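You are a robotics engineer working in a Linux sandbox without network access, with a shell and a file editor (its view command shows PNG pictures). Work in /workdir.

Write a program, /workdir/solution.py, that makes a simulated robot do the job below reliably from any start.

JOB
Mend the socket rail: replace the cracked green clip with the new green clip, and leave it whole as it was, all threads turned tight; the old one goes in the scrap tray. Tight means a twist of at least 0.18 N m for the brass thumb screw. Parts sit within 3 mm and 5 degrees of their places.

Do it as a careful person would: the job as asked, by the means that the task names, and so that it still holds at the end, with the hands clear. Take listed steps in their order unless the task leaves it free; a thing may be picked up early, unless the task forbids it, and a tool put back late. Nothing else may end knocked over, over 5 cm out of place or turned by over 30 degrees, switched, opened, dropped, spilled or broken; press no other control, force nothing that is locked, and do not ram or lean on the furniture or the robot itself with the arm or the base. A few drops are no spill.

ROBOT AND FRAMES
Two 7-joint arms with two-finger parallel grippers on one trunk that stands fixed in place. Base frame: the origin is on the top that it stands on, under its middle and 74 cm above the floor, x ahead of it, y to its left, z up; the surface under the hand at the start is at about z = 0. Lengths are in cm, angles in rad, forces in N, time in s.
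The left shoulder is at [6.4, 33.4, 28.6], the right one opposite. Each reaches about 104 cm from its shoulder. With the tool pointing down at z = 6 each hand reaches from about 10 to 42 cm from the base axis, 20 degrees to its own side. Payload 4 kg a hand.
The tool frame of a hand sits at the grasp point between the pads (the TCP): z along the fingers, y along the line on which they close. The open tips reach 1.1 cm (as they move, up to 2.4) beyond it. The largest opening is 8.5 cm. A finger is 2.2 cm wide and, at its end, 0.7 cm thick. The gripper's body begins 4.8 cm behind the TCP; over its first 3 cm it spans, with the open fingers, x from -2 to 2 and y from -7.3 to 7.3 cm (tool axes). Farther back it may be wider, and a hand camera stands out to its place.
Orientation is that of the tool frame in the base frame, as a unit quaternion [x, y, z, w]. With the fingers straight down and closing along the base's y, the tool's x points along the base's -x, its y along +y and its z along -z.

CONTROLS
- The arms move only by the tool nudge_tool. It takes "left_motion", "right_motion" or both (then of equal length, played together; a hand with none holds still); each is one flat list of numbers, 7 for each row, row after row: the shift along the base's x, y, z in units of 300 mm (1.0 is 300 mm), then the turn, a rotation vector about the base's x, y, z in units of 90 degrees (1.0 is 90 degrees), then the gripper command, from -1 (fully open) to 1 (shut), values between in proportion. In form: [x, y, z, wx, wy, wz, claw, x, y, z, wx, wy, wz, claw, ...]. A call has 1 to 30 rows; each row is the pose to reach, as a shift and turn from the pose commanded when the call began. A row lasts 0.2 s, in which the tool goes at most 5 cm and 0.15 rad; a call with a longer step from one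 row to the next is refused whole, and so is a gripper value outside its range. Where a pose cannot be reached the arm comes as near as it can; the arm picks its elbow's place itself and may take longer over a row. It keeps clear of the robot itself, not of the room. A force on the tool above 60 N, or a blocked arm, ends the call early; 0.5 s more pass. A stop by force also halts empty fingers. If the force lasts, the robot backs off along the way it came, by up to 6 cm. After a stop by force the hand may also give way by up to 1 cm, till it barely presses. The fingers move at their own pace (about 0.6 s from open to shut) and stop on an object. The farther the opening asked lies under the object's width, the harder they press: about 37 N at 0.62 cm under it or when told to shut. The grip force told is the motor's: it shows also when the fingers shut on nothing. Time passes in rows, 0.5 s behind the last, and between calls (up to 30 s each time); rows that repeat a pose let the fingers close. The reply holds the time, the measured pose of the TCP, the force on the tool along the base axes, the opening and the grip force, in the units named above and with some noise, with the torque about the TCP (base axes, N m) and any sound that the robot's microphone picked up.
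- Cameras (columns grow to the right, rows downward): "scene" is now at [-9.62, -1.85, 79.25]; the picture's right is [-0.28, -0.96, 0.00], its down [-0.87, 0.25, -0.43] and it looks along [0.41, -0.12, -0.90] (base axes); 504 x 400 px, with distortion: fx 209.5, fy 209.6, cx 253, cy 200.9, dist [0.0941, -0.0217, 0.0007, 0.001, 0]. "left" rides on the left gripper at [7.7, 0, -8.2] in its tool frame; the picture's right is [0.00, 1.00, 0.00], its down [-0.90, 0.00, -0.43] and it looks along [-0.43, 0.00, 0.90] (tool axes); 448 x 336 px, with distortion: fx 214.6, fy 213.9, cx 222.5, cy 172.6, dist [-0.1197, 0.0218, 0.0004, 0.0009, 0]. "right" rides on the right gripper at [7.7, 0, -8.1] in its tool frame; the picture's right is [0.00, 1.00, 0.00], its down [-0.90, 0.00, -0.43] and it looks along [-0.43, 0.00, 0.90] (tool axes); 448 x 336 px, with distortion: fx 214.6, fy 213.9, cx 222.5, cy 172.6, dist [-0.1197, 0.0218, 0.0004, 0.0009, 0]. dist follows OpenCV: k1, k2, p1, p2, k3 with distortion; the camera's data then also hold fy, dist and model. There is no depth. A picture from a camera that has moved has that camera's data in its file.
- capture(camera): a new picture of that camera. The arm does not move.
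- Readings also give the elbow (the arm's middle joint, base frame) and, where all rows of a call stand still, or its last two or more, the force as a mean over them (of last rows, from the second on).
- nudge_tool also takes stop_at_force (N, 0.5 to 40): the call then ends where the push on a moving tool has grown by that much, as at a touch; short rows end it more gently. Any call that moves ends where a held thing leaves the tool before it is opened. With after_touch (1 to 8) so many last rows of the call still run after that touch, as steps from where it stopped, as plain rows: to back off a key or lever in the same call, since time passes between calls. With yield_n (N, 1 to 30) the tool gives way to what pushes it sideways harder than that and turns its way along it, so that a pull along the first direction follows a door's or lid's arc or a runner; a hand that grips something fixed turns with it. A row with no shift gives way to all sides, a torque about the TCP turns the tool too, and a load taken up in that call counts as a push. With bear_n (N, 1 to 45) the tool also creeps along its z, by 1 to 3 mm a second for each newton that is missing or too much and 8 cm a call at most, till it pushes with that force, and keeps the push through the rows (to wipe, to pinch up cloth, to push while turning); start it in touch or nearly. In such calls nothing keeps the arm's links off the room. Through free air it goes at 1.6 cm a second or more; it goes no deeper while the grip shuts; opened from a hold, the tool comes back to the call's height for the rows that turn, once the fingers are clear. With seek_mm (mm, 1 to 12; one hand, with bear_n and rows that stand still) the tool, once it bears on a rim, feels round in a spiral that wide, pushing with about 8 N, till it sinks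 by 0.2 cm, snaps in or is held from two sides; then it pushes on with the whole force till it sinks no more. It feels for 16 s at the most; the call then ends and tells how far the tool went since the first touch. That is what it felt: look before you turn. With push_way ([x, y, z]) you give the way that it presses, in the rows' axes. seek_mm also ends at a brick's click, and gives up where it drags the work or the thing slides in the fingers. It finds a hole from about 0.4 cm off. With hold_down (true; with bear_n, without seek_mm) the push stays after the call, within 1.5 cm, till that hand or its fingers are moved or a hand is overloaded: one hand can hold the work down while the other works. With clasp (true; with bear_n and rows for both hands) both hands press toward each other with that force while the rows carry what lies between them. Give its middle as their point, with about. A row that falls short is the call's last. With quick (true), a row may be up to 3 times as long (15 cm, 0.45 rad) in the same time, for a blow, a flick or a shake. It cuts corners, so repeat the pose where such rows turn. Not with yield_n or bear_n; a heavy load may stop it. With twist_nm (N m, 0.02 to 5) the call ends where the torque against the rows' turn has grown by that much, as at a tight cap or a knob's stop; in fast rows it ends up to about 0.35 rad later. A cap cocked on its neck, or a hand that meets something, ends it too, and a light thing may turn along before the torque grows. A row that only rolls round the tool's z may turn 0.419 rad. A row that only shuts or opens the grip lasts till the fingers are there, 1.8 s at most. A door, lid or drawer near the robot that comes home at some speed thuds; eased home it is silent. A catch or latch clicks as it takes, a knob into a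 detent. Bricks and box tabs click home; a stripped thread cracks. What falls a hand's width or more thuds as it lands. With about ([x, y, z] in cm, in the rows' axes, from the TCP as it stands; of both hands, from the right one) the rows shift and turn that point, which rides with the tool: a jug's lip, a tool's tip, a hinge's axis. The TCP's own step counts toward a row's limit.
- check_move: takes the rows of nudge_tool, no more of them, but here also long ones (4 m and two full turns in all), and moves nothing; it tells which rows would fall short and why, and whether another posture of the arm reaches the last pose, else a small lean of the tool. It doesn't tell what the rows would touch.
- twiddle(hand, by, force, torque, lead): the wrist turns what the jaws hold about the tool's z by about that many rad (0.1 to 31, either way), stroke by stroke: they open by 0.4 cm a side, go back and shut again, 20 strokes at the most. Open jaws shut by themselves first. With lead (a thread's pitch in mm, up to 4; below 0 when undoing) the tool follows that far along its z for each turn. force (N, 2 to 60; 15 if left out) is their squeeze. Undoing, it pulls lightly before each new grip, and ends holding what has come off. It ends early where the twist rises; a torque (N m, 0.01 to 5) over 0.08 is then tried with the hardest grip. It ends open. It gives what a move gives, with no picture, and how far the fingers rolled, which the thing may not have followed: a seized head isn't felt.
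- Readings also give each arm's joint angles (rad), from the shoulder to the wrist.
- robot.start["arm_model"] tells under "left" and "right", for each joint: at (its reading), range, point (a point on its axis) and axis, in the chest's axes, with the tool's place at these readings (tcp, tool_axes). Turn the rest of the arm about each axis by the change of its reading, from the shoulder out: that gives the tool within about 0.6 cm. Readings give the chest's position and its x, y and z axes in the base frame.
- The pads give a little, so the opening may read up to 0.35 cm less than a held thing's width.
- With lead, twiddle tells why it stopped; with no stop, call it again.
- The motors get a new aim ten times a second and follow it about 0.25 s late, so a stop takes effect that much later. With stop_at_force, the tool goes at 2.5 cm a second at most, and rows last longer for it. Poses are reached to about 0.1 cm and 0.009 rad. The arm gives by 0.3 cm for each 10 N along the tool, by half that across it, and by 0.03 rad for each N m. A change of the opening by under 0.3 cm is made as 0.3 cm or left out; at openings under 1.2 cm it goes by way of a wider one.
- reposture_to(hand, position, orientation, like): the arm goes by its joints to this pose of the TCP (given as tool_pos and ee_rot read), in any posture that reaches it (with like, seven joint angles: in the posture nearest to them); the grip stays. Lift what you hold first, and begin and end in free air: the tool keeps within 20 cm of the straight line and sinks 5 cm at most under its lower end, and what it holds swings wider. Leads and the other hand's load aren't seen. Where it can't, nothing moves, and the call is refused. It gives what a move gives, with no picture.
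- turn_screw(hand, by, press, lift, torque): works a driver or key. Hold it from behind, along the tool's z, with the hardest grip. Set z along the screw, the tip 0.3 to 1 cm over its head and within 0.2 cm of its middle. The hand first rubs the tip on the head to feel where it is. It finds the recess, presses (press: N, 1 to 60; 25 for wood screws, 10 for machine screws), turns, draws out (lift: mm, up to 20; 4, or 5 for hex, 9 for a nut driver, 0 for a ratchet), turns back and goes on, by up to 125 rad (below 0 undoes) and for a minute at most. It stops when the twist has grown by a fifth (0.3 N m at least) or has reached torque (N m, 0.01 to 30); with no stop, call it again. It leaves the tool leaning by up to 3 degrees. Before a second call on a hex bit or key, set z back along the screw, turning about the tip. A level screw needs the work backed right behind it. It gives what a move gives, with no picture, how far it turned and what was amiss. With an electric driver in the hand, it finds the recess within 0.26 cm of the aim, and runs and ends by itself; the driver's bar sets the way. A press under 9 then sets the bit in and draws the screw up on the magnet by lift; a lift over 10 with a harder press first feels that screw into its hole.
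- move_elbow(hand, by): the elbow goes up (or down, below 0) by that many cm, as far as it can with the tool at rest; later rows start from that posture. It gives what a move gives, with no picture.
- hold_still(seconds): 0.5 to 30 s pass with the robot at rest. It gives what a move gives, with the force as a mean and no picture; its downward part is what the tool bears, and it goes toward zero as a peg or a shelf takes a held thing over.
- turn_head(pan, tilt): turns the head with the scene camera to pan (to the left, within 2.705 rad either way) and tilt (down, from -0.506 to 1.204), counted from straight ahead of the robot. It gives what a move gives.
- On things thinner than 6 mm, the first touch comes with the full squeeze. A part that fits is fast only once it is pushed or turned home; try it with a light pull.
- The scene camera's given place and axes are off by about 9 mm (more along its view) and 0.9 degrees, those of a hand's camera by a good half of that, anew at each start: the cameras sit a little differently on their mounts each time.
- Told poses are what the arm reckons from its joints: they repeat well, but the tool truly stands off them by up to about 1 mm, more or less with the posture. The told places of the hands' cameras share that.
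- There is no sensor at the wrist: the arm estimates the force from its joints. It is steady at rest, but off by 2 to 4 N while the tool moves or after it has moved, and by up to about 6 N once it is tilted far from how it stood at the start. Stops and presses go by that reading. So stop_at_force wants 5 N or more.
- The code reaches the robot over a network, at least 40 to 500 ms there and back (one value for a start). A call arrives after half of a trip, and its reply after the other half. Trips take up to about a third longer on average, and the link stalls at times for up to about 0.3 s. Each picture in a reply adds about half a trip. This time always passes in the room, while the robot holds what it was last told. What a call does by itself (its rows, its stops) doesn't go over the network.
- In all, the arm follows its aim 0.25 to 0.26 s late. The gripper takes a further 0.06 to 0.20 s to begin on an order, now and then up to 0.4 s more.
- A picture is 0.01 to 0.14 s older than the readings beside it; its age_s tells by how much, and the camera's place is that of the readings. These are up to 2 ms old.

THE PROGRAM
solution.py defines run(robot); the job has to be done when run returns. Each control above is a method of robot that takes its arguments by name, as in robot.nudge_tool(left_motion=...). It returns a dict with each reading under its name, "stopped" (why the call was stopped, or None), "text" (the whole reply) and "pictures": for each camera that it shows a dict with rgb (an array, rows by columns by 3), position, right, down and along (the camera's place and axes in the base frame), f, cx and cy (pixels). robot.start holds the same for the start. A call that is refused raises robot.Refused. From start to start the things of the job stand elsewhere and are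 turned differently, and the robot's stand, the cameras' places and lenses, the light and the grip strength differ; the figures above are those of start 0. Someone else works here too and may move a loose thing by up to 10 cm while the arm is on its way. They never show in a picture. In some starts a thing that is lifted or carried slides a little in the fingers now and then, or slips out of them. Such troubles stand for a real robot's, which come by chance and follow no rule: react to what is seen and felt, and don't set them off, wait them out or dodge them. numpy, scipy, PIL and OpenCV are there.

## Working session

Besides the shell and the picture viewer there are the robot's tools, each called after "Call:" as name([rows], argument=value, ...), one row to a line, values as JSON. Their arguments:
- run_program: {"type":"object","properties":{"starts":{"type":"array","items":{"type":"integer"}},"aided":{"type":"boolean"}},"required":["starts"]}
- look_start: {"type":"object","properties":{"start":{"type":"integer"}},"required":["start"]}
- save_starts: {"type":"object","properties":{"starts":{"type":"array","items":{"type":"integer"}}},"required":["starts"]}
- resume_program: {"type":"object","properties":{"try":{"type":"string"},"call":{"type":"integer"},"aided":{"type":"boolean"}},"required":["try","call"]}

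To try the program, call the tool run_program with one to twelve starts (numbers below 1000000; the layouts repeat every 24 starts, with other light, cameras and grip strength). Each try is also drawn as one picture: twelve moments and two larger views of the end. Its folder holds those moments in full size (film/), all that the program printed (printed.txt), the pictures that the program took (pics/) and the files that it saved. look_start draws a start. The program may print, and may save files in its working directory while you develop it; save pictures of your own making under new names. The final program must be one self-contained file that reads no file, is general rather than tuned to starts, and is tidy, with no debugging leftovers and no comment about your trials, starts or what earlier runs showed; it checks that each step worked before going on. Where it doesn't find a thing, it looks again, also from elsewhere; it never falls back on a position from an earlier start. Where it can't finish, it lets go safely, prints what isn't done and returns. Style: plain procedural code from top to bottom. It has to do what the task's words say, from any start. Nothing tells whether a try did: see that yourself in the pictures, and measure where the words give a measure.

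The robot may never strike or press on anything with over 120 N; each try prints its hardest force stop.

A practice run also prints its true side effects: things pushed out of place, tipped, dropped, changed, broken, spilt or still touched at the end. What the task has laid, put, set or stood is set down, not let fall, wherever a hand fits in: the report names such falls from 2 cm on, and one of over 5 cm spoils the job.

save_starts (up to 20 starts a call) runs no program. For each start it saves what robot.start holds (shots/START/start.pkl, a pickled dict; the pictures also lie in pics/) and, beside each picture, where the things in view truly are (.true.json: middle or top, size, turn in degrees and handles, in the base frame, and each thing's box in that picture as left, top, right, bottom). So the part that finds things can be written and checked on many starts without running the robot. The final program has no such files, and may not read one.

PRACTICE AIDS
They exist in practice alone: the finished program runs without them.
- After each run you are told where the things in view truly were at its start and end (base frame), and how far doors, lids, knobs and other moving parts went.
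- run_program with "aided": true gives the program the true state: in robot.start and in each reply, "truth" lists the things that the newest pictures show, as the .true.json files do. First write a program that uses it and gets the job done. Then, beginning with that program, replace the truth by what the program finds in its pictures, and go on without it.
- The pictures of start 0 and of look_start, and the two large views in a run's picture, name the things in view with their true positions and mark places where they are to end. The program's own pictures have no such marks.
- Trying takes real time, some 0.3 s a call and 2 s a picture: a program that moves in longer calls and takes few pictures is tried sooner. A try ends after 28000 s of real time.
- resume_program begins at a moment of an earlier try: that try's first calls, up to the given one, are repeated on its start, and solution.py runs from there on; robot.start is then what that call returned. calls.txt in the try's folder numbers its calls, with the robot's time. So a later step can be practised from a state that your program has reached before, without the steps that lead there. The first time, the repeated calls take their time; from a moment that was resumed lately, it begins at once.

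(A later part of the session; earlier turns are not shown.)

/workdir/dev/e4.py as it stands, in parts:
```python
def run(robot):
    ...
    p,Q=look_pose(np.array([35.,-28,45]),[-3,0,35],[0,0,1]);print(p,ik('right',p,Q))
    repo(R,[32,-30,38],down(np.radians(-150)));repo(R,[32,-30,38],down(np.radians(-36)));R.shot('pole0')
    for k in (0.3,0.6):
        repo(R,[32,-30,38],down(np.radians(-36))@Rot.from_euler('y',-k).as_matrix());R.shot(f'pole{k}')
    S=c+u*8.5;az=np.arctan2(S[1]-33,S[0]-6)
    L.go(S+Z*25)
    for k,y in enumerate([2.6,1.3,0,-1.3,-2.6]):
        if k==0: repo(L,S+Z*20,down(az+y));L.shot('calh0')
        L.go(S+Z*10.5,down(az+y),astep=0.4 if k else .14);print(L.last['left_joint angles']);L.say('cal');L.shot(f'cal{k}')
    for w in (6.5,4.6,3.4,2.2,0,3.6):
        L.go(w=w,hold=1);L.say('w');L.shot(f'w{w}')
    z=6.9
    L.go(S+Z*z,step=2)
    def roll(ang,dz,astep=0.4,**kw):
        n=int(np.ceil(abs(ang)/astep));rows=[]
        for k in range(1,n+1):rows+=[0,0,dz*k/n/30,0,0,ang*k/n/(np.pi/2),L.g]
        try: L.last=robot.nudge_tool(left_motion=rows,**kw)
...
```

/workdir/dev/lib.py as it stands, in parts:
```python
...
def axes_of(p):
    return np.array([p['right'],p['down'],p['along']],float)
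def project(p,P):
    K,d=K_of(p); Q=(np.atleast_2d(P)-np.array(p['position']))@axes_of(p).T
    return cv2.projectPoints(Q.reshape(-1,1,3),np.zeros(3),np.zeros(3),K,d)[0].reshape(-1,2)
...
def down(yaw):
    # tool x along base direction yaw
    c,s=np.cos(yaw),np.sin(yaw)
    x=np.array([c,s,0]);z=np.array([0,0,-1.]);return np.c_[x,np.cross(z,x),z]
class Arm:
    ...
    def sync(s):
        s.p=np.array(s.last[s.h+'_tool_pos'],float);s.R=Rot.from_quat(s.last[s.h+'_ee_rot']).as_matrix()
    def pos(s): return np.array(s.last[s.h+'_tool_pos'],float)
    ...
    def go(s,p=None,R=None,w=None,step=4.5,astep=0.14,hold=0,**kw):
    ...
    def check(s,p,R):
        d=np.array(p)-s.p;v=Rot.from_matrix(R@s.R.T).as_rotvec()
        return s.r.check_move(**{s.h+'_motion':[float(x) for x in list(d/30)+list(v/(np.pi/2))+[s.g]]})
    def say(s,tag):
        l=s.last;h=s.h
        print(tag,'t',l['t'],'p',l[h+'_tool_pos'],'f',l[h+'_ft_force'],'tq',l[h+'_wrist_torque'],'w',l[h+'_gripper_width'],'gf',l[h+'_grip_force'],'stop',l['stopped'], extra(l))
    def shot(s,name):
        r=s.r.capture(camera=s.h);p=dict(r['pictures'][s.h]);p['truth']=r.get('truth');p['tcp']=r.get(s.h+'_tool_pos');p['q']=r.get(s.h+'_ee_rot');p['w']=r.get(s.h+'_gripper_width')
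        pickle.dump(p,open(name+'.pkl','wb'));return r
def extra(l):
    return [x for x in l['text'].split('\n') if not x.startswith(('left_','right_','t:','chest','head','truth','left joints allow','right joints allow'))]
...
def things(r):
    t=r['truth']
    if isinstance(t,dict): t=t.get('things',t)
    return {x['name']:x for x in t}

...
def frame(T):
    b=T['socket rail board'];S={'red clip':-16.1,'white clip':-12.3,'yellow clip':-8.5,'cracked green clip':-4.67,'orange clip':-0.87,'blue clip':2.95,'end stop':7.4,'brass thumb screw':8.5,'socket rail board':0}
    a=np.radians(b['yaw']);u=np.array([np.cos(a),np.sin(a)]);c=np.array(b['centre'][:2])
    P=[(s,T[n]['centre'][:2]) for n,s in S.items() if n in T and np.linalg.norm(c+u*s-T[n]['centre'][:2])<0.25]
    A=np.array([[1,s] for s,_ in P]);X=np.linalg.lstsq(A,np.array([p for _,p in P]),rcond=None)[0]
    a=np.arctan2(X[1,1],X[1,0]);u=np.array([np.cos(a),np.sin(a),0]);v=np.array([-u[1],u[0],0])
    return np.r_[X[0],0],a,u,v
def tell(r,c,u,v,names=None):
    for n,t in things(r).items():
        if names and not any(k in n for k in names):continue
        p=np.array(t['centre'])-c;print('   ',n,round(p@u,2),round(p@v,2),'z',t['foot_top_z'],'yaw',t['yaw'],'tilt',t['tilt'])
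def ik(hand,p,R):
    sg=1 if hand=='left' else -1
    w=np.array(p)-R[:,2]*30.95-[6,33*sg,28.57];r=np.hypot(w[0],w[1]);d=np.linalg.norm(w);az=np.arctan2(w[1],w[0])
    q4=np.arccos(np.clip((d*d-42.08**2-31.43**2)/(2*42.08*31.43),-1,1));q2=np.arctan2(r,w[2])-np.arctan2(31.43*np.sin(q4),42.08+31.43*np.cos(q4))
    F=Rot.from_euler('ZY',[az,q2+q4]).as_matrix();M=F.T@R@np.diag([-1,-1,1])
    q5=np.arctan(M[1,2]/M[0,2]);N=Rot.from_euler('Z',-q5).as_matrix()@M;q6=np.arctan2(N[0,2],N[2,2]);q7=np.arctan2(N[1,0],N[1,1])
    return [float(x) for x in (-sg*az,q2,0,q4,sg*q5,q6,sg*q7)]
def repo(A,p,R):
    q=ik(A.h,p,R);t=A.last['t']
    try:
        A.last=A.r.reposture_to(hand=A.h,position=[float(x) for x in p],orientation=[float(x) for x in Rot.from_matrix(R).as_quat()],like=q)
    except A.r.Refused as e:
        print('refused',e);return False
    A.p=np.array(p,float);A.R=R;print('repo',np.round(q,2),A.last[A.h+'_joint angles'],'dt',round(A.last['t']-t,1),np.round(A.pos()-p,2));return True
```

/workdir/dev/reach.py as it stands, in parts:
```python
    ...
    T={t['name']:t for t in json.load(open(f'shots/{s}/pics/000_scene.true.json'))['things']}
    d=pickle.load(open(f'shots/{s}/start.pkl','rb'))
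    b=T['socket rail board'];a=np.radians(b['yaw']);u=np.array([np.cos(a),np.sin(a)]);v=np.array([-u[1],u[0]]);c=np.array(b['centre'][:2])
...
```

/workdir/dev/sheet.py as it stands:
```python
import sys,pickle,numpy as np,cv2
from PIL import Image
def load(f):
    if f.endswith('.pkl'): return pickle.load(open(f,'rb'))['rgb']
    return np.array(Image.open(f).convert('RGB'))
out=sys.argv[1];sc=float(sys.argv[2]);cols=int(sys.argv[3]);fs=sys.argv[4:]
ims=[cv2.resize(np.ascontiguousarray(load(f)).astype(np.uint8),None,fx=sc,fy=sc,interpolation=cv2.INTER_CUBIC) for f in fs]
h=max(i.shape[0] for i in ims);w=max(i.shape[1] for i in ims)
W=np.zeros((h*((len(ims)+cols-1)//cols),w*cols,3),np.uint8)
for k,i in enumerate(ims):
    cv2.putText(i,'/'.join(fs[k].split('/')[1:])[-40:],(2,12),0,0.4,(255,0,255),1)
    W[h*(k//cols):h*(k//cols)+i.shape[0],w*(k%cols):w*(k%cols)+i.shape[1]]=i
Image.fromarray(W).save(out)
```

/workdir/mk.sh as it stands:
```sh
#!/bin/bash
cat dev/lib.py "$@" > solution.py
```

Call:
run_program(starts=[9], aided=true)

```text
start 9: the program ran to its end; ended at 239 s after 110 calls; force stops 0; side effects: none; picture: runs/007_start9/film.png
truly, at the start (base frame, cm): socket rail board middle [43.7, 34.0, 1.9], turned -129.0 degrees; red clip middle [53.9, 46.5, 3.6], turned -129.0 degrees; red-banded socket middle [53.9, 46.5, 5.6], turned -129.0 degrees; white clip middle [51.5, 43.5, 3.6], turned -129.0 degrees; white-banded socket middle [51.5, 43.5, 5.6], turned -129.0 degrees; yellow clip middle [49.1, 40.6, 3.6], turned -129.0 degrees; yellow-banded socket middle [49.1, 40.6, 5.6], turned -129.0 degrees; green clip middle [35.7, 48.2, 1.4], turned -137.0 degrees; green-banded socket middle [46.7, 37.6, 5.6], turned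 -129.0 degrees; orange clip middle [44.3, 34.7, 3.6], turned -129.0 degrees; orange-banded socket middle [44.3, 34.7, 5.6], turned -129.0 degrees; blue clip middle [41.8, 31.7, 3.6], turned -129.0 degrees; blue-banded socket middle [41.8, 31.7, 5.6], turned -129.0 degrees; end stop middle [39.0, 28.3, 3.0], turned -129.0 degrees; brass thumb screw middle [38.3, 27.4, 3.8], turned -129.0 degrees; cracked green clip middle [46.7, 37.6, 3.6], turned -129.0 degrees
truly, at the end (base frame, cm): socket rail board middle [43.5, 34.1, 1.9], turned -130.0 degrees; red clip middle [53.8, 46.4, 3.6], turned -130.0 degrees; red-banded socket middle [53.8, 46.4, 5.6], turned -130.0 degrees; white-banded socket middle [51.4, 43.5, 5.6], turned -130.0 degrees; yellow clip middle [48.9, 40.6, 3.6], turned -130.0 degrees; yellow-banded socket middle [48.9, 40.6, 5.6], turned -130.0 degrees; green clip middle [35.7, 48.2, 1.4], turned -137.0 degrees; green-banded socket middle [46.5, 37.7, 5.6], turned -130.0 degrees; orange clip middle [44.1, 34.7, 3.6], turned -130.0 degrees; orange-banded socket middle [44.1, 34.7, 5.6], turned -130.0 degrees; blue clip middle [41.7, 31.8, 3.6], turned -130.0 degrees; blue-banded socket middle [41.7, 31.8, 5.6], turned -130.0 degrees; end stop middle [38.9, 28.4, 3.0], turned -129.0 degrees; brass thumb screw middle [38.1, 27.6, 3.8], turned 114.0 degrees; cracked green clip middle [46.5, 37.7, 3.6], turned -130.0 degrees; scrap tray top [17.2, 15.9, 0.4], turned 134.0 degrees
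ow the measured one']
    socket rail board 0.0 -0.0 z [0.0, 3.8] yaw -129.0 tilt 0
    brass thumb screw 8.53 0.0 z [2.1, 6.5] yaw 4.0 tilt 0
in1 t 139.2 p [38.19, 27.54, 7.38] f [-0.3, -0.8, 1.6] tq [0.07, -0.23, 0.11] w 2.6 gf 17.5 stop stopped in row 3 (left hand): the torque grew by the amount asked; the commanded pose is now the measured one ['stops so far: 4', 'stopped in row 3 (left hand): the torque grew by the amount asked; the commanded pose is now the measured one']
    socket rail board 0.0 -0.0 z [0.0, 3.8] yaw -129.0 tilt 0
    brass thumb screw 8.53 0.0 z [2.0, 6.4] yaw -46.0 tilt 0
in2 t 144.5 p [38.14, 27.64, 7.44] f [0.5, -1.1, 0.8] tq [0.16, 0.22, 0.12] w 2.65 gf 17.7 stop stopped in row 2 (left hand): the torque grew by the amount asked; the commanded pose is now the measured one ['stops so far: 4', 'stopped in row 2 (left hand): the torque grew by the amount asked; the commanded pose is now the measured one']
    socket rail board 0.07 -0.08 z [0.0, 3.8] yaw -129.0 tilt 0
    brass thumb screw 8.52 -0.14 z [2.0, 6.4] yaw -59.0 tilt 0
in3 t 152.8 p [38.07, 27.5, 7.35] f [-4.1, -2.2, -0.2] tq [0.19, -0.12, 0.0] w 2.55 gf 17.4 stop None ['stops so far: 4']
    socket rail board 0.07 -0.08 z [0.0, 3.8] yaw -129.0 tilt 0
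    brass thumb screw 8.52 -0.14 z [2.0, 6.4] yaw 2.0 tilt 0
in4 t 166.1 p [37.92, 27.68, 7.25] f [-3.7, -0.6, 2.6] tq [0.05, 0.0, -0.04] w 2.55 gf 16.3 stop None ['stops so far: 4']
    socket rail board 0.05 -0.22 z [0.0, 3.8] yaw -130.0 tilt 0
    brass thumb screw 8.5 -0.28 z [1.9, 6.3] yaw 63.0 tilt 0
in5 t 179.0 p [38.11, 27.52, 7.1] f [-2.9, -0.3, 0.2] tq [-0.1, -0.19, 0.04] w 2.55 gf 17.3 stop None ['stops so far: 4']
    socket rail board -0.01 -0.14 z [0.0, 3.8] yaw -129.0 tilt 0
    brass thumb screw 8.45 -0.06 z [1.8, 6.2] yaw 123.0 tilt 0
tw0 t 208.7 p [38.07, 27.68, 7.1] f [0.8, 0.0, -1.6] tq [-0.06, 0.19, 0.11] w 3.85 gf 0.1 stop None ['stops so far: 4', 'fingers rolled: 6.301', 'strokes: 3']
    socket rail board -0.01 -0.14 z [0.0, 3.8] yaw -130.0 tilt 0
    brass thumb screw 8.52 -0.14 z [1.7, 6.1] yaw 120.0 tilt 0
tw1 t 238.3 p [38.06, 27.55, 7.02] f [-1.2, 0.0, -0.3] tq [-0.03, -0.2, 0.01] w 3.85 gf 0.1 stop the twist at the wrist rose to the torque asked for ['stops so far: 4', 'fingers rolled: 5.62', 'strokes: 4', 'stopped: the twist at the wrist rose to the torque asked for']
    socket rail board 0.05 -0.22 z [0.0, 3.8] yaw -130.0 tilt 0
    brass thumb screw 8.5 -0.28 z [1.6, 6.0] yaw 114.0 tilt 0
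```

```bash
cd /workdir; cat $(ls -d runs/*/ | tail -1)printed.txt | head -70
```

```text
[43.70329884 34.00268478  0.        ] -2.2570943347027175
[ 27.16661975 -22.22803561  39.42908616] [-0.15462176255432822, 0.7690695142699815, 0.0, 1.8135000688337644, -0.6376988857580893, 2.286633576779616, 2.8107602145508643]
repo [ 0.11 -0.12  0.    1.74  0.    1.53 -2.73] [0.59, 0.059, 0.01, 1.548, 0.031, 1.546, -1.096] dt 9.8 [ 2.57 14.66  0.52]
repo [ 0.11 -0.12  0.    1.74  0.    1.53 -0.74] [0.482, -0.063, -0.049, 1.662, 0.016, 1.529, -0.991] dt 1.8 [-0.66 11.42  0.76]
repo [-0.07  0.05  0.    1.61 -0.16  1.73 -0.56] [0.428, -0.052, 0.009, 1.627, -0.126, 1.609, -0.846] dt 2.0 [-2.09 11.98  1.83]
repo [-0.18  0.24  0.    1.52 -0.26  1.92 -0.47] [0.422, -0.038, 0.019, 1.611, -0.136, 1.649, -0.827] dt 1.8 [-2.54 11.65  2.03]
repo [ 0.17  0.19  0.    2.03  0.    0.92 -2.6 ] [0.206, 0.185, 0.044, 2.035, -0.007, 0.925, -2.588] dt 3.7 [-0.01  0.06 -0.03]
[0.208, 0.379, 0.051, 2.182, -0.028, 0.586, -2.567]
cal t 25.5 p [38.28, 27.47, 10.41] f [0.2, 0.7, 0.8] tq [-0.04, 0.12, 0.24] w 8.53 gf 0.1 stop None ['stops so far: 4']
[-0.518, 0.572, -0.946, 2.164, 0.707, 0.745, -2.028]
cal t 27.2 p [38.31, 27.41, 10.53] f [0.5, 0.3, 0.6] tq [-0.09, -0.03, 0.01] w 8.53 gf 0.1 stop None ['stops so far: 4']
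[-0.705, 1.045, -1.543, 2.154, 1.133, 1.264, -1.197]
cal t 29.0 p [38.34, 27.41, 10.52] f [0.4, -0.2, 1.6] tq [0.14, 0.14, 0.06] w 8.53 gf 0.2 stop None ['stops so far: 4']
[-0.674, 1.262, -1.737, 2.154, 1.222, 1.531, -0.028]
cal t 31.1 p [38.33, 27.37, 10.51] f [0.5, 1.2, -0.4] tq [-0.22, 0.09, 0.06] w 8.53 gf 0.0 stop None ['stops so far: 4']
[-0.613, 1.45, -1.913, 2.155, 1.276, 1.78, 1.176]
cal t 33.2 p [38.33, 27.39, 10.53] f [0.2, 0.3, -0.6] tq [0.01, -0.08, 0.12] w 8.53 gf 0.0 stop None ['stops so far: 4']
w t 34.7 p [38.31, 27.4, 10.49] f [0.4, 0.4, -0.5] tq [-0.03, -0.01, 0.12] w 6.53 gf 0.1 stop None ['stops so far: 4']
w t 36.2 p [38.31, 27.4, 10.49] f [0.5, 0.3, -0.5] tq [-0.02, -0.01, 0.12] w 4.63 gf 0.0 stop None ['stops so far: 4']
w t 37.6 p [38.31, 27.4, 10.49] f [0.4, 0.4, -0.4] tq [-0.04, -0.04, 0.11] w 3.43 gf 0.1 stop None ['stops so far: 4']
w t 39.1 p [38.31, 27.4, 10.49] f [0.3, 0.4, -0.4] tq [-0.03, -0.03, 0.11] w 2.24 gf 0.1 stop None ['stops so far: 4']
w t 40.8 p [38.31, 27.4, 10.49] f [0.4, 0.4, -0.5] tq [-0.04, -0.03, 0.12] w 0.0 gf 26.8 stop None ['stops so far: 4']
w t 42.5 p [38.31, 27.4, 10.48] f [0.3, 0.4, -0.5] tq [-0.06, -0.03, 0.12] w 3.59 gf 0.1 stop None ['stops so far: 4']
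g t 44.8 p [38.34, 27.4, 6.92] f [0.8, 0.1, 1.7] tq [-0.02, 0.15, 0.08] w 2.65 gf 17.6 stop None ['stops so far: 4']
brk t 45.6 p [38.34, 27.4, 6.92] f [0.5, 1.4, 1.9] tq [-0.22, 0.02, 0.07] w 2.65 gf 17.5 stop None ['stops so far: 4']
brk t 46.6 p [38.34, 27.41, 6.92] f [0.2, 0.5, 1.4] tq [0.07, 0.01, 0.01] w 2.65 gf 17.7 stop None ['stops so far: 4']
brk t 47.5 p [38.33, 27.4, 6.92] f [0.2, 1.5, 1.9] tq [-0.07, -0.07, 0.0] w 2.65 gf 17.8 stop None ['stops so far: 4']
brk t 48.3 p [38.33, 27.41, 6.92] f [0.2, 0.8, 1.4] tq [0.02, 0.02, 0.08] w 2.65 gf 18.5 stop None ['stops so far: 4']
brk t 49.2 p [38.33, 27.41, 6.93] f [0.5, 0.6, 1.3] tq [0.04, 0.07, 0.09] w 2.65 gf 18.0 stop None ['stops so far: 4']
un0 t 54.3 p [38.32, 27.44, 6.86] f [0.3, 0.8, -2.6] tq [-0.07, 0.0, 0.1] w 2.65 gf 17.5 stop None ['stops so far: 4']
    socket rail board 0.0 -0.0 z [0.0, 3.8] yaw -129.0 tilt 0
    brass thumb screw 8.47 0.08 z [1.7, 6.1] yaw 167.0 tilt 0
g t 62.0 p [38.34, 27.35, 6.96] f [1.1, -1.6, -0.3] tq [0.07, -0.17, 0.04] w 2.65 gf 17.2 stop None ['stops so far: 4']
un1 t 66.3 p [38.32, 27.38, 7.0] f [-0.6, 1.4, -0.6] tq [-0.02, -0.11, -0.08] w 2.6 gf 17.1 stop None ['stops so far: 4']
    socket rail board 0.08 0.06 z [0.0, 3.8] yaw -129.0 tilt 0
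    brass thumb screw 8.55 0.14 z [1.8, 6.2] yaw 103.0 tilt 0
g t 72.9 p [38.41, 27.34, 7.05] f [0.9, -1.3, 0.5] tq [-0.15, -0.11, 0.14] w 2.6 gf 16.9 stop None ['stops so far: 4']
un2 t 77.2 p [38.35, 27.41, 7.09] f [-0.5, 1.6, -0.5] tq [-0.11, 0.13, 0.0] w 2.55 gf 17.5 stop None ['stops so far: 4']
    socket rail board 0.0 -0.0 z [0.0, 3.8] yaw -129.0 tilt 0
    brass thumb screw 8.53 0.0 z [1.8, 6.2] yaw 37.0 tilt 0
g t 84.2 p [38.31, 27.36, 7.12] f [-0.6, -0.4, 2.0] tq [-0.04, -0.07, 0.12] w 2.55 gf 17.2 stop None ['stops so far: 4']
un3 t 88.5 p [38.3, 27.46, 7.16] f [-2.3, 2.9, -0.6] tq [-0.15, -0.29, 0.13] w 2.55 gf 17.6 stop None ['stops so far: 4']
    socket rail board 0.0 -0.0 z [0.0, 3.8] yaw -129.0 tilt 0
    brass thumb screw 8.53 0.0 z [1.9, 6.3] yaw -26.0 tilt 0
g t 95.5 p [38.35, 27.41, 7.2] f [1.7, 0.7, -0.4] tq [-0.39, 0.1, 0.01] w 2.55 gf 17.6 stop None ['stops so far: 4']
un4 t 99.8 p [38.32, 27.44, 7.27] f [-1.4, 1.2, 0.4] tq [-0.03, -0.13, 0.03] w 2.55 gf 17.9 stop None ['stops so far: 4']
    socket rail board 0.0 -0.0 z [0.0, 3.8] yaw -129.0 tilt 0
    brass thumb screw 8.53 0.0 z [2.0, 6.4] yaw -87.0 tilt 0
g t 107.1 p [38.34, 27.42, 7.23] f [-0.3, -0.8, 0.6] tq [0.19, -0.05, 0.06] w 2.6 gf 17.9 stop None ['stops so far: 4']
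un5 t 111.5 p [38.28, 27.31, 7.35] f [-2.4, -0.4, -1.2] tq [0.07, -0.38, 0.09] w 2.55 gf 17.0 stop None ['stops so far: 4']
    socket rail board 0.14 -0.01 z [0.0, 3.8] yaw -129.0 tilt 0
    brass thumb screw 8.61 0.07 z [2.1, 6.5] yaw -149.0 tilt 0
g t 118.9 p [38.36, 27.34, 7.38] f [0.7, -1.1, -0.2] tq [-0.13, -0.09, -0.1] w 2.6 gf 17.7 stop None ['stops so far: 4']
un6 t 123.3 p [38.27, 27.41, 7.49] f [-2.2, 0.1, 1.0] tq [-0.01, 0.18, 0.16] w 2.55 gf 18.2 stop None ['stops so far: 4']
    socket rail board 0.14 -0.01 z [0.0, 3.8] yaw -129.0 tilt 0
    brass thumb screw 8.61 0.07 z [2.2, 6.6] yaw 153.0 tilt 0
lift t 124.7 p [38.3, 27.47, 7.88] f [0.8, 1.0, 0.1] tq [-0.14, 0.06, -0.01] w 2.55 gf 18.0 stop None ['stops so far: 4']
    socket rail board 0.14 -0.01 z [0.0, 3.8] yaw -129.0 tilt 0
    brass thumb screw 8.53 0.0 z [2.6, 7.0] yaw 153.0 tilt 0
low t 126.7 p [38.34, 27.43, 7.41] f [-1.4, 1.2, 1.6] tq [-0.27, -0.14, 0.09] w 2.55 gf 17.9 stop None ['stops so far: 4']
    socket rail board 0.0 -0.0 z [0.0, 3.8] yaw -129.0 tilt 0
    brass thumb screw 8.47 0.08 z [2.1, 6.5] yaw 153.0 tilt 0
in0 t 129.9 p [38.22, 27.4, 7.36] f [0.3, -0.9, 0.1] tq [0.13, 0.22, 0.11] w 2.55 gf 17.8 stop stopped in row 7 (left hand): the torque grew by the amount asked; the commanded pose is now the measured one ['stops so far: 4', 'stopped in row 7 (left hand): the torque grew by the amount asked; the commanded pose is now the measured one']
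    socket rail board 0.0 -0.0 z [0.0, 3.8] yaw -129.0 tilt 0
    brass thumb screw 8.53 0.0 z [2.1, 6.5] yaw 4.0 tilt 0
in1 t 139.2 p [38.19, 27.54, 7.38] f [-0.3, -0.8, 1.6] tq [0.07, -0.23, 0.11] w 2.6 gf 17.5 stop stopped in row 3 (left hand): the torque grew by the amount asked; the commanded pose is now the measured one ['stops so far: 4', 'stopped in row 3 (left hand): the torque grew by the amount asked; the commanded pose is now the measured one']
    socket rail board 0.0 -0.0 z [0.0, 3.8] yaw -129.0 tilt 0
    brass thumb screw 8.53 0.0 z [2.0, 6.4] yaw -46.0 tilt 0
in2 t 144.5 p [38.14, 27.64, 7.44] f [0.5, -1.1, 0.8] tq [0.16, 0.22, 0.12] w 2.65 gf 17.7 stop stopped in row 2 (left hand): the torque grew by the amount asked; the commanded pose is now the measured one ['stops so far: 4', 'stopped in row 2 (left hand): the torque grew by the amount asked; the commanded pose is now the measured one']
    socket rail board 0.07 -0.08 z [0.0, 3.8] yaw -129.0 tilt 0
```

View /workdir/runs/007_start9/film.png

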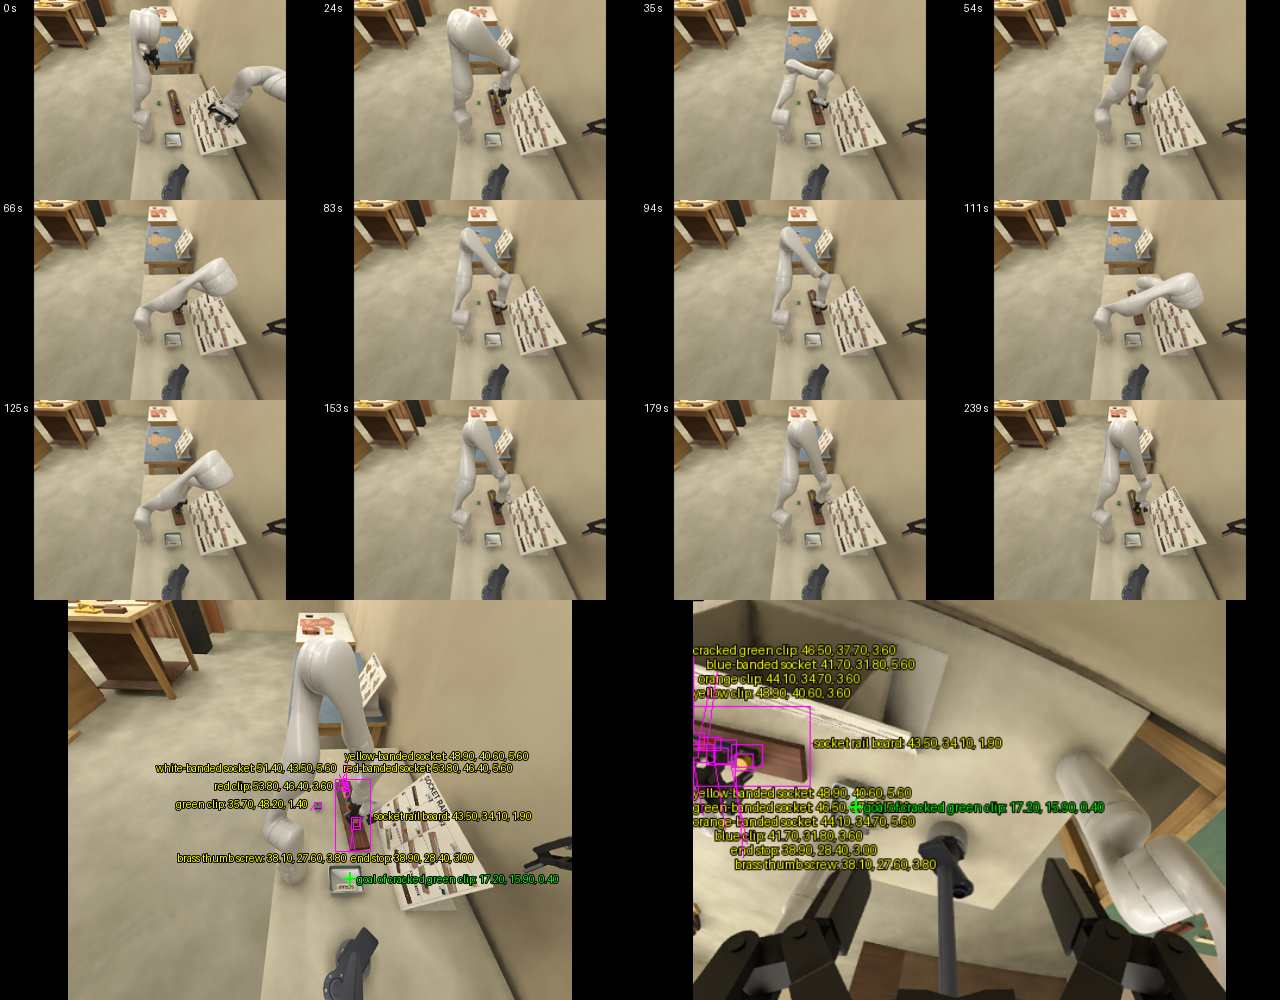

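```bash
cd /workdir; cat > dev/top.py <<'E'
import sys;sys.path.insert(0,'dev')
from lib import *
from PIL import Image
sc=2.2
def top(p,z=0):
    X,Y=np.meshgrid(np.arange(95,-55,-1/sc),np.arange(100,-100,-1/sc),indexing='ij')
    P=np.c_[X.ravel(),Y.ravel(),np.full(X.size,z)];px=project(p,P).astype(np.float32)
    Q=(P-p['position'])@axes_of(p).T;px[np.hypot(Q[:,0],Q[:,1])>1.7*Q[:,2]]=-1
    return cv2.remap(p['rgb'],px[:,0].reshape(X.shape),px[:,1].reshape(X.shape),1)
ims=[]
for s in range(24):
    d=pickle.load(open(f'shots/{s}/start.pkl','rb'));im=top(d['pictures']['scene'])
    f=lambda q:(int((100-q[1])*sc),int((95-q[0])*sc))
    for q in ([6,33],[6,-33],[0,0]):cv2.circle(im,f(q),int(4.6*sc),(255,0,0),1)
    for h in('left','right'):cv2.circle(im,f(d[h+'_tool_pos']),5,(0,0,255),2)
    cv2.putText(im,str(s),(3,20),0,.7,(255,0,255),2);ims.append(im)
for k in range(2):
    Image.fromarray(np.vstack([np.hstack(ims[k*12+i*4:k*12+i*4+4]) for i in range(3)])).save(f'pics/top{k}.png')
E
python3 dev/top.py; r=runs/007_start9; python3 dev/sheet.py pics/a.png 2 2 $r/pole0.pkl $r/pole0.6.pkl $r/cal2.pkl $r/w3.4.pkl
```

```text
(no output)
```

View /workdir/pics/top0.png

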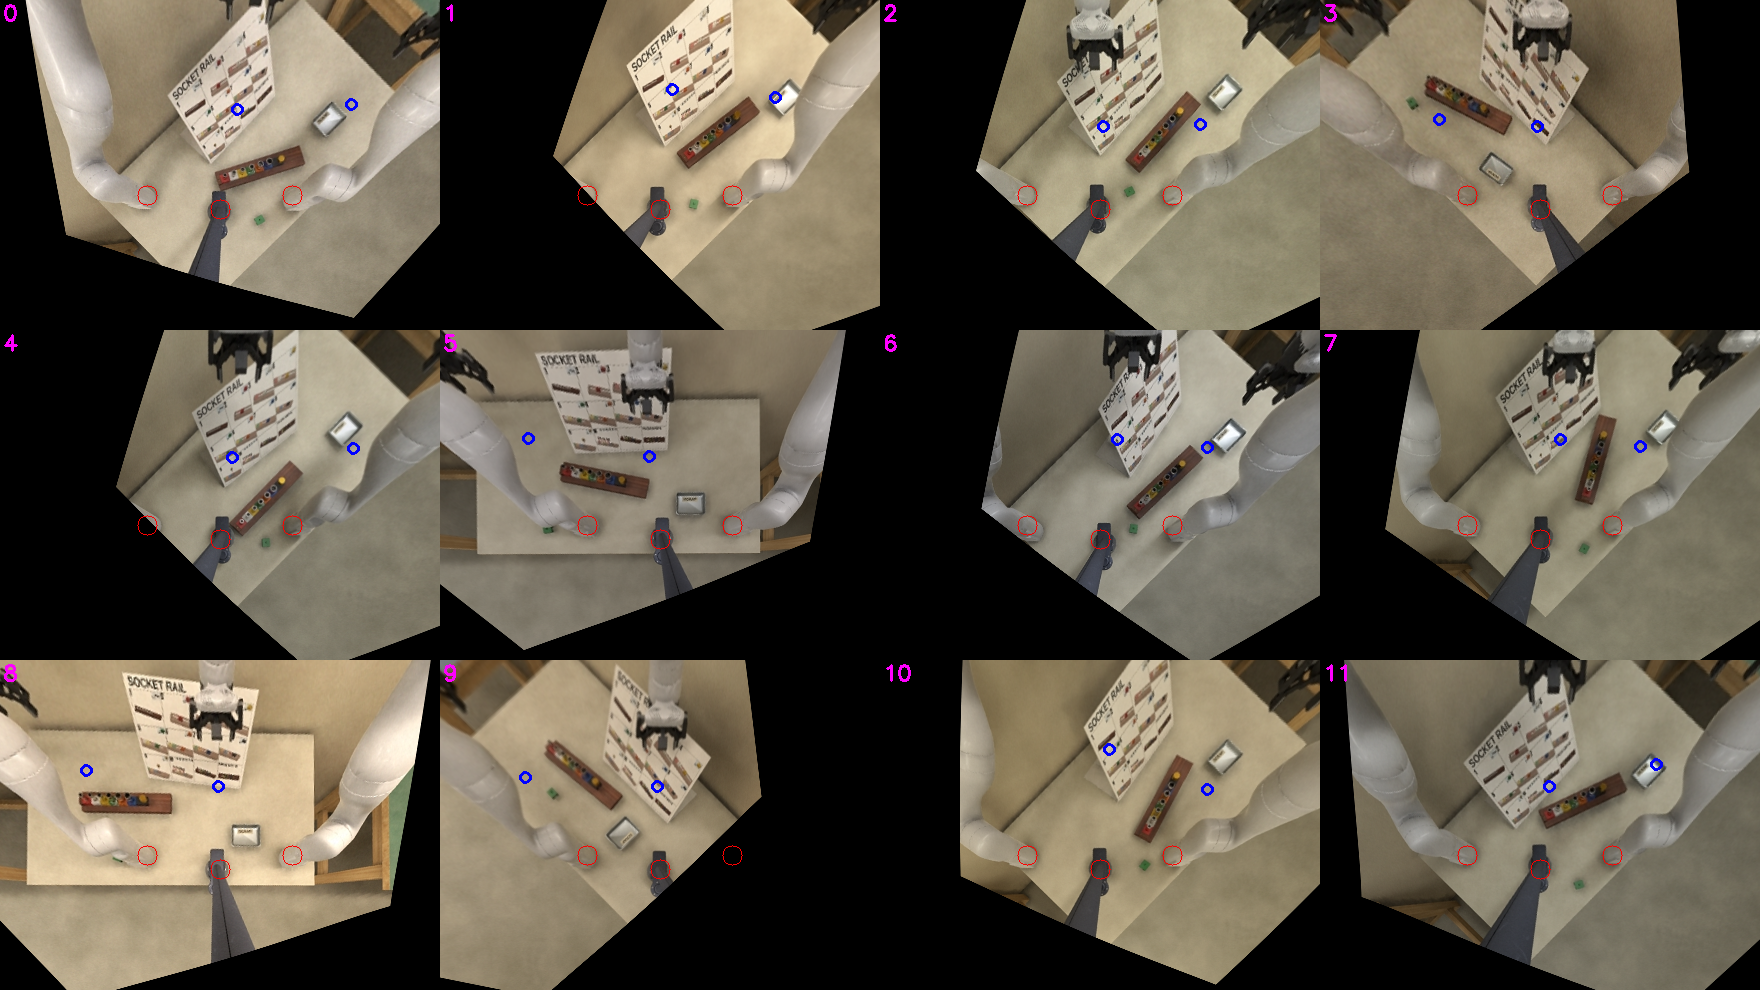

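View /workdir/pics/a.png

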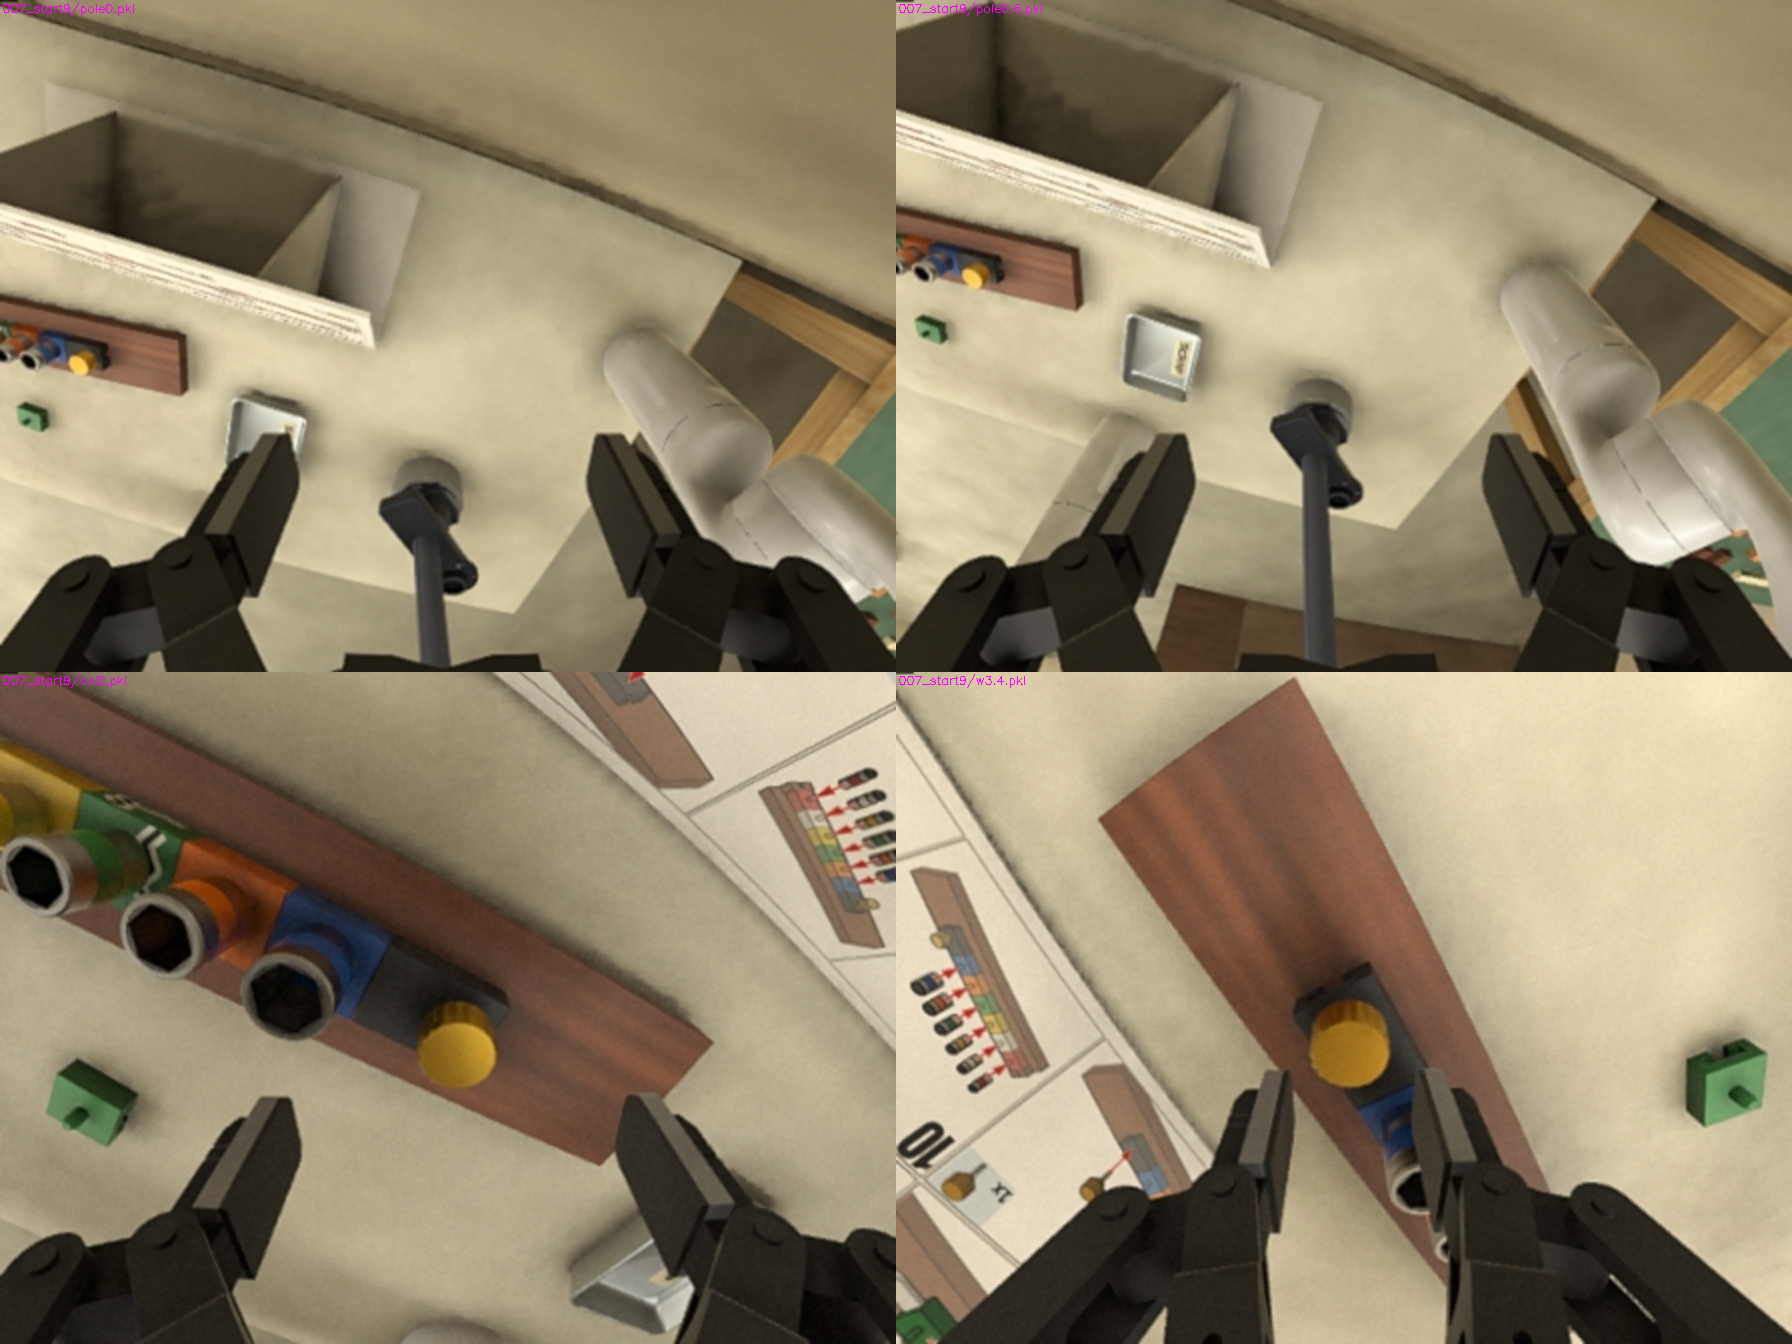

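```bash
cd /workdir; cat > dev/e5.py <<'E'
import time
def run(robot):
    t0=time.time();print(time.ctime())
    T=things(robot.start);c,a,u,v=frame(T);print(c,a)
    L=Arm(robot,'left');R=Arm(robot,'right')
    def see(n,names):
        L.say(n);print(L.last['left_joint angles']);r=L.shot(n);tell(r,c,u,v,names+['board']);return things(r)
    def J(n):print(n,L.last['t'],L.last['left_joint angles'],np.round(ik('left',L.p,L.R),2),extra(L.last))
    R.go(R.p+Z*6)
    S=c+u*8.5;az=np.arctan2(S[1]-33,S[0]-6);er=np.array([np.cos(az),np.sin(az),0]);et=np.cross(Z,er)
    L.go(S+Z*22);J('go')
    repo(L,S+Z*20,down(az));print({k:v for k,v in L.last.items() if k not in('text','truth')})
    L.go(R=down(az+1.5));J('slow roll');L.go(R=down(az-1.5));J('slow roll back')
    L.last=robot.move_elbow(hand='left',by=30);J('elbow')
    repo(L,S+Z*20,down(az))
    L.go(L.p+et*20);J('tang');L.go(L.p+er*15);J('rad');L.go(S+Z*20);J('back')
    L.go(L.p+et*10,step=0.7);J('tang slow');L.go(L.p-et*10,step=0.7);J('tang slow back');L.go(hold=10);J('hold')
    r=L.check(L.p-er*20-Z*10,L.R);print(r)
    repo(L,S+Z*12,down(az));L.go(S+Z*6.8,w=3.8,step=2);J('down')
    L.last=robot.twiddle(hand='left',by=-1.0,lead=-1.0,force=30);L.sync();see('tw',['screw'])
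    for tq in (0.12,0.18,0.25,0.35,0.5,0.8):
        L.last=robot.twiddle(hand='left',by=1.5 if tq<0.15 else 0.6,lead=1.0,torque=tq);L.sync();see(f'tw{tq}',['screw'])
    print(time.ctime(),time.time()-t0)
E
./mk.sh dev/e5.py
```

```text
(no output)
```

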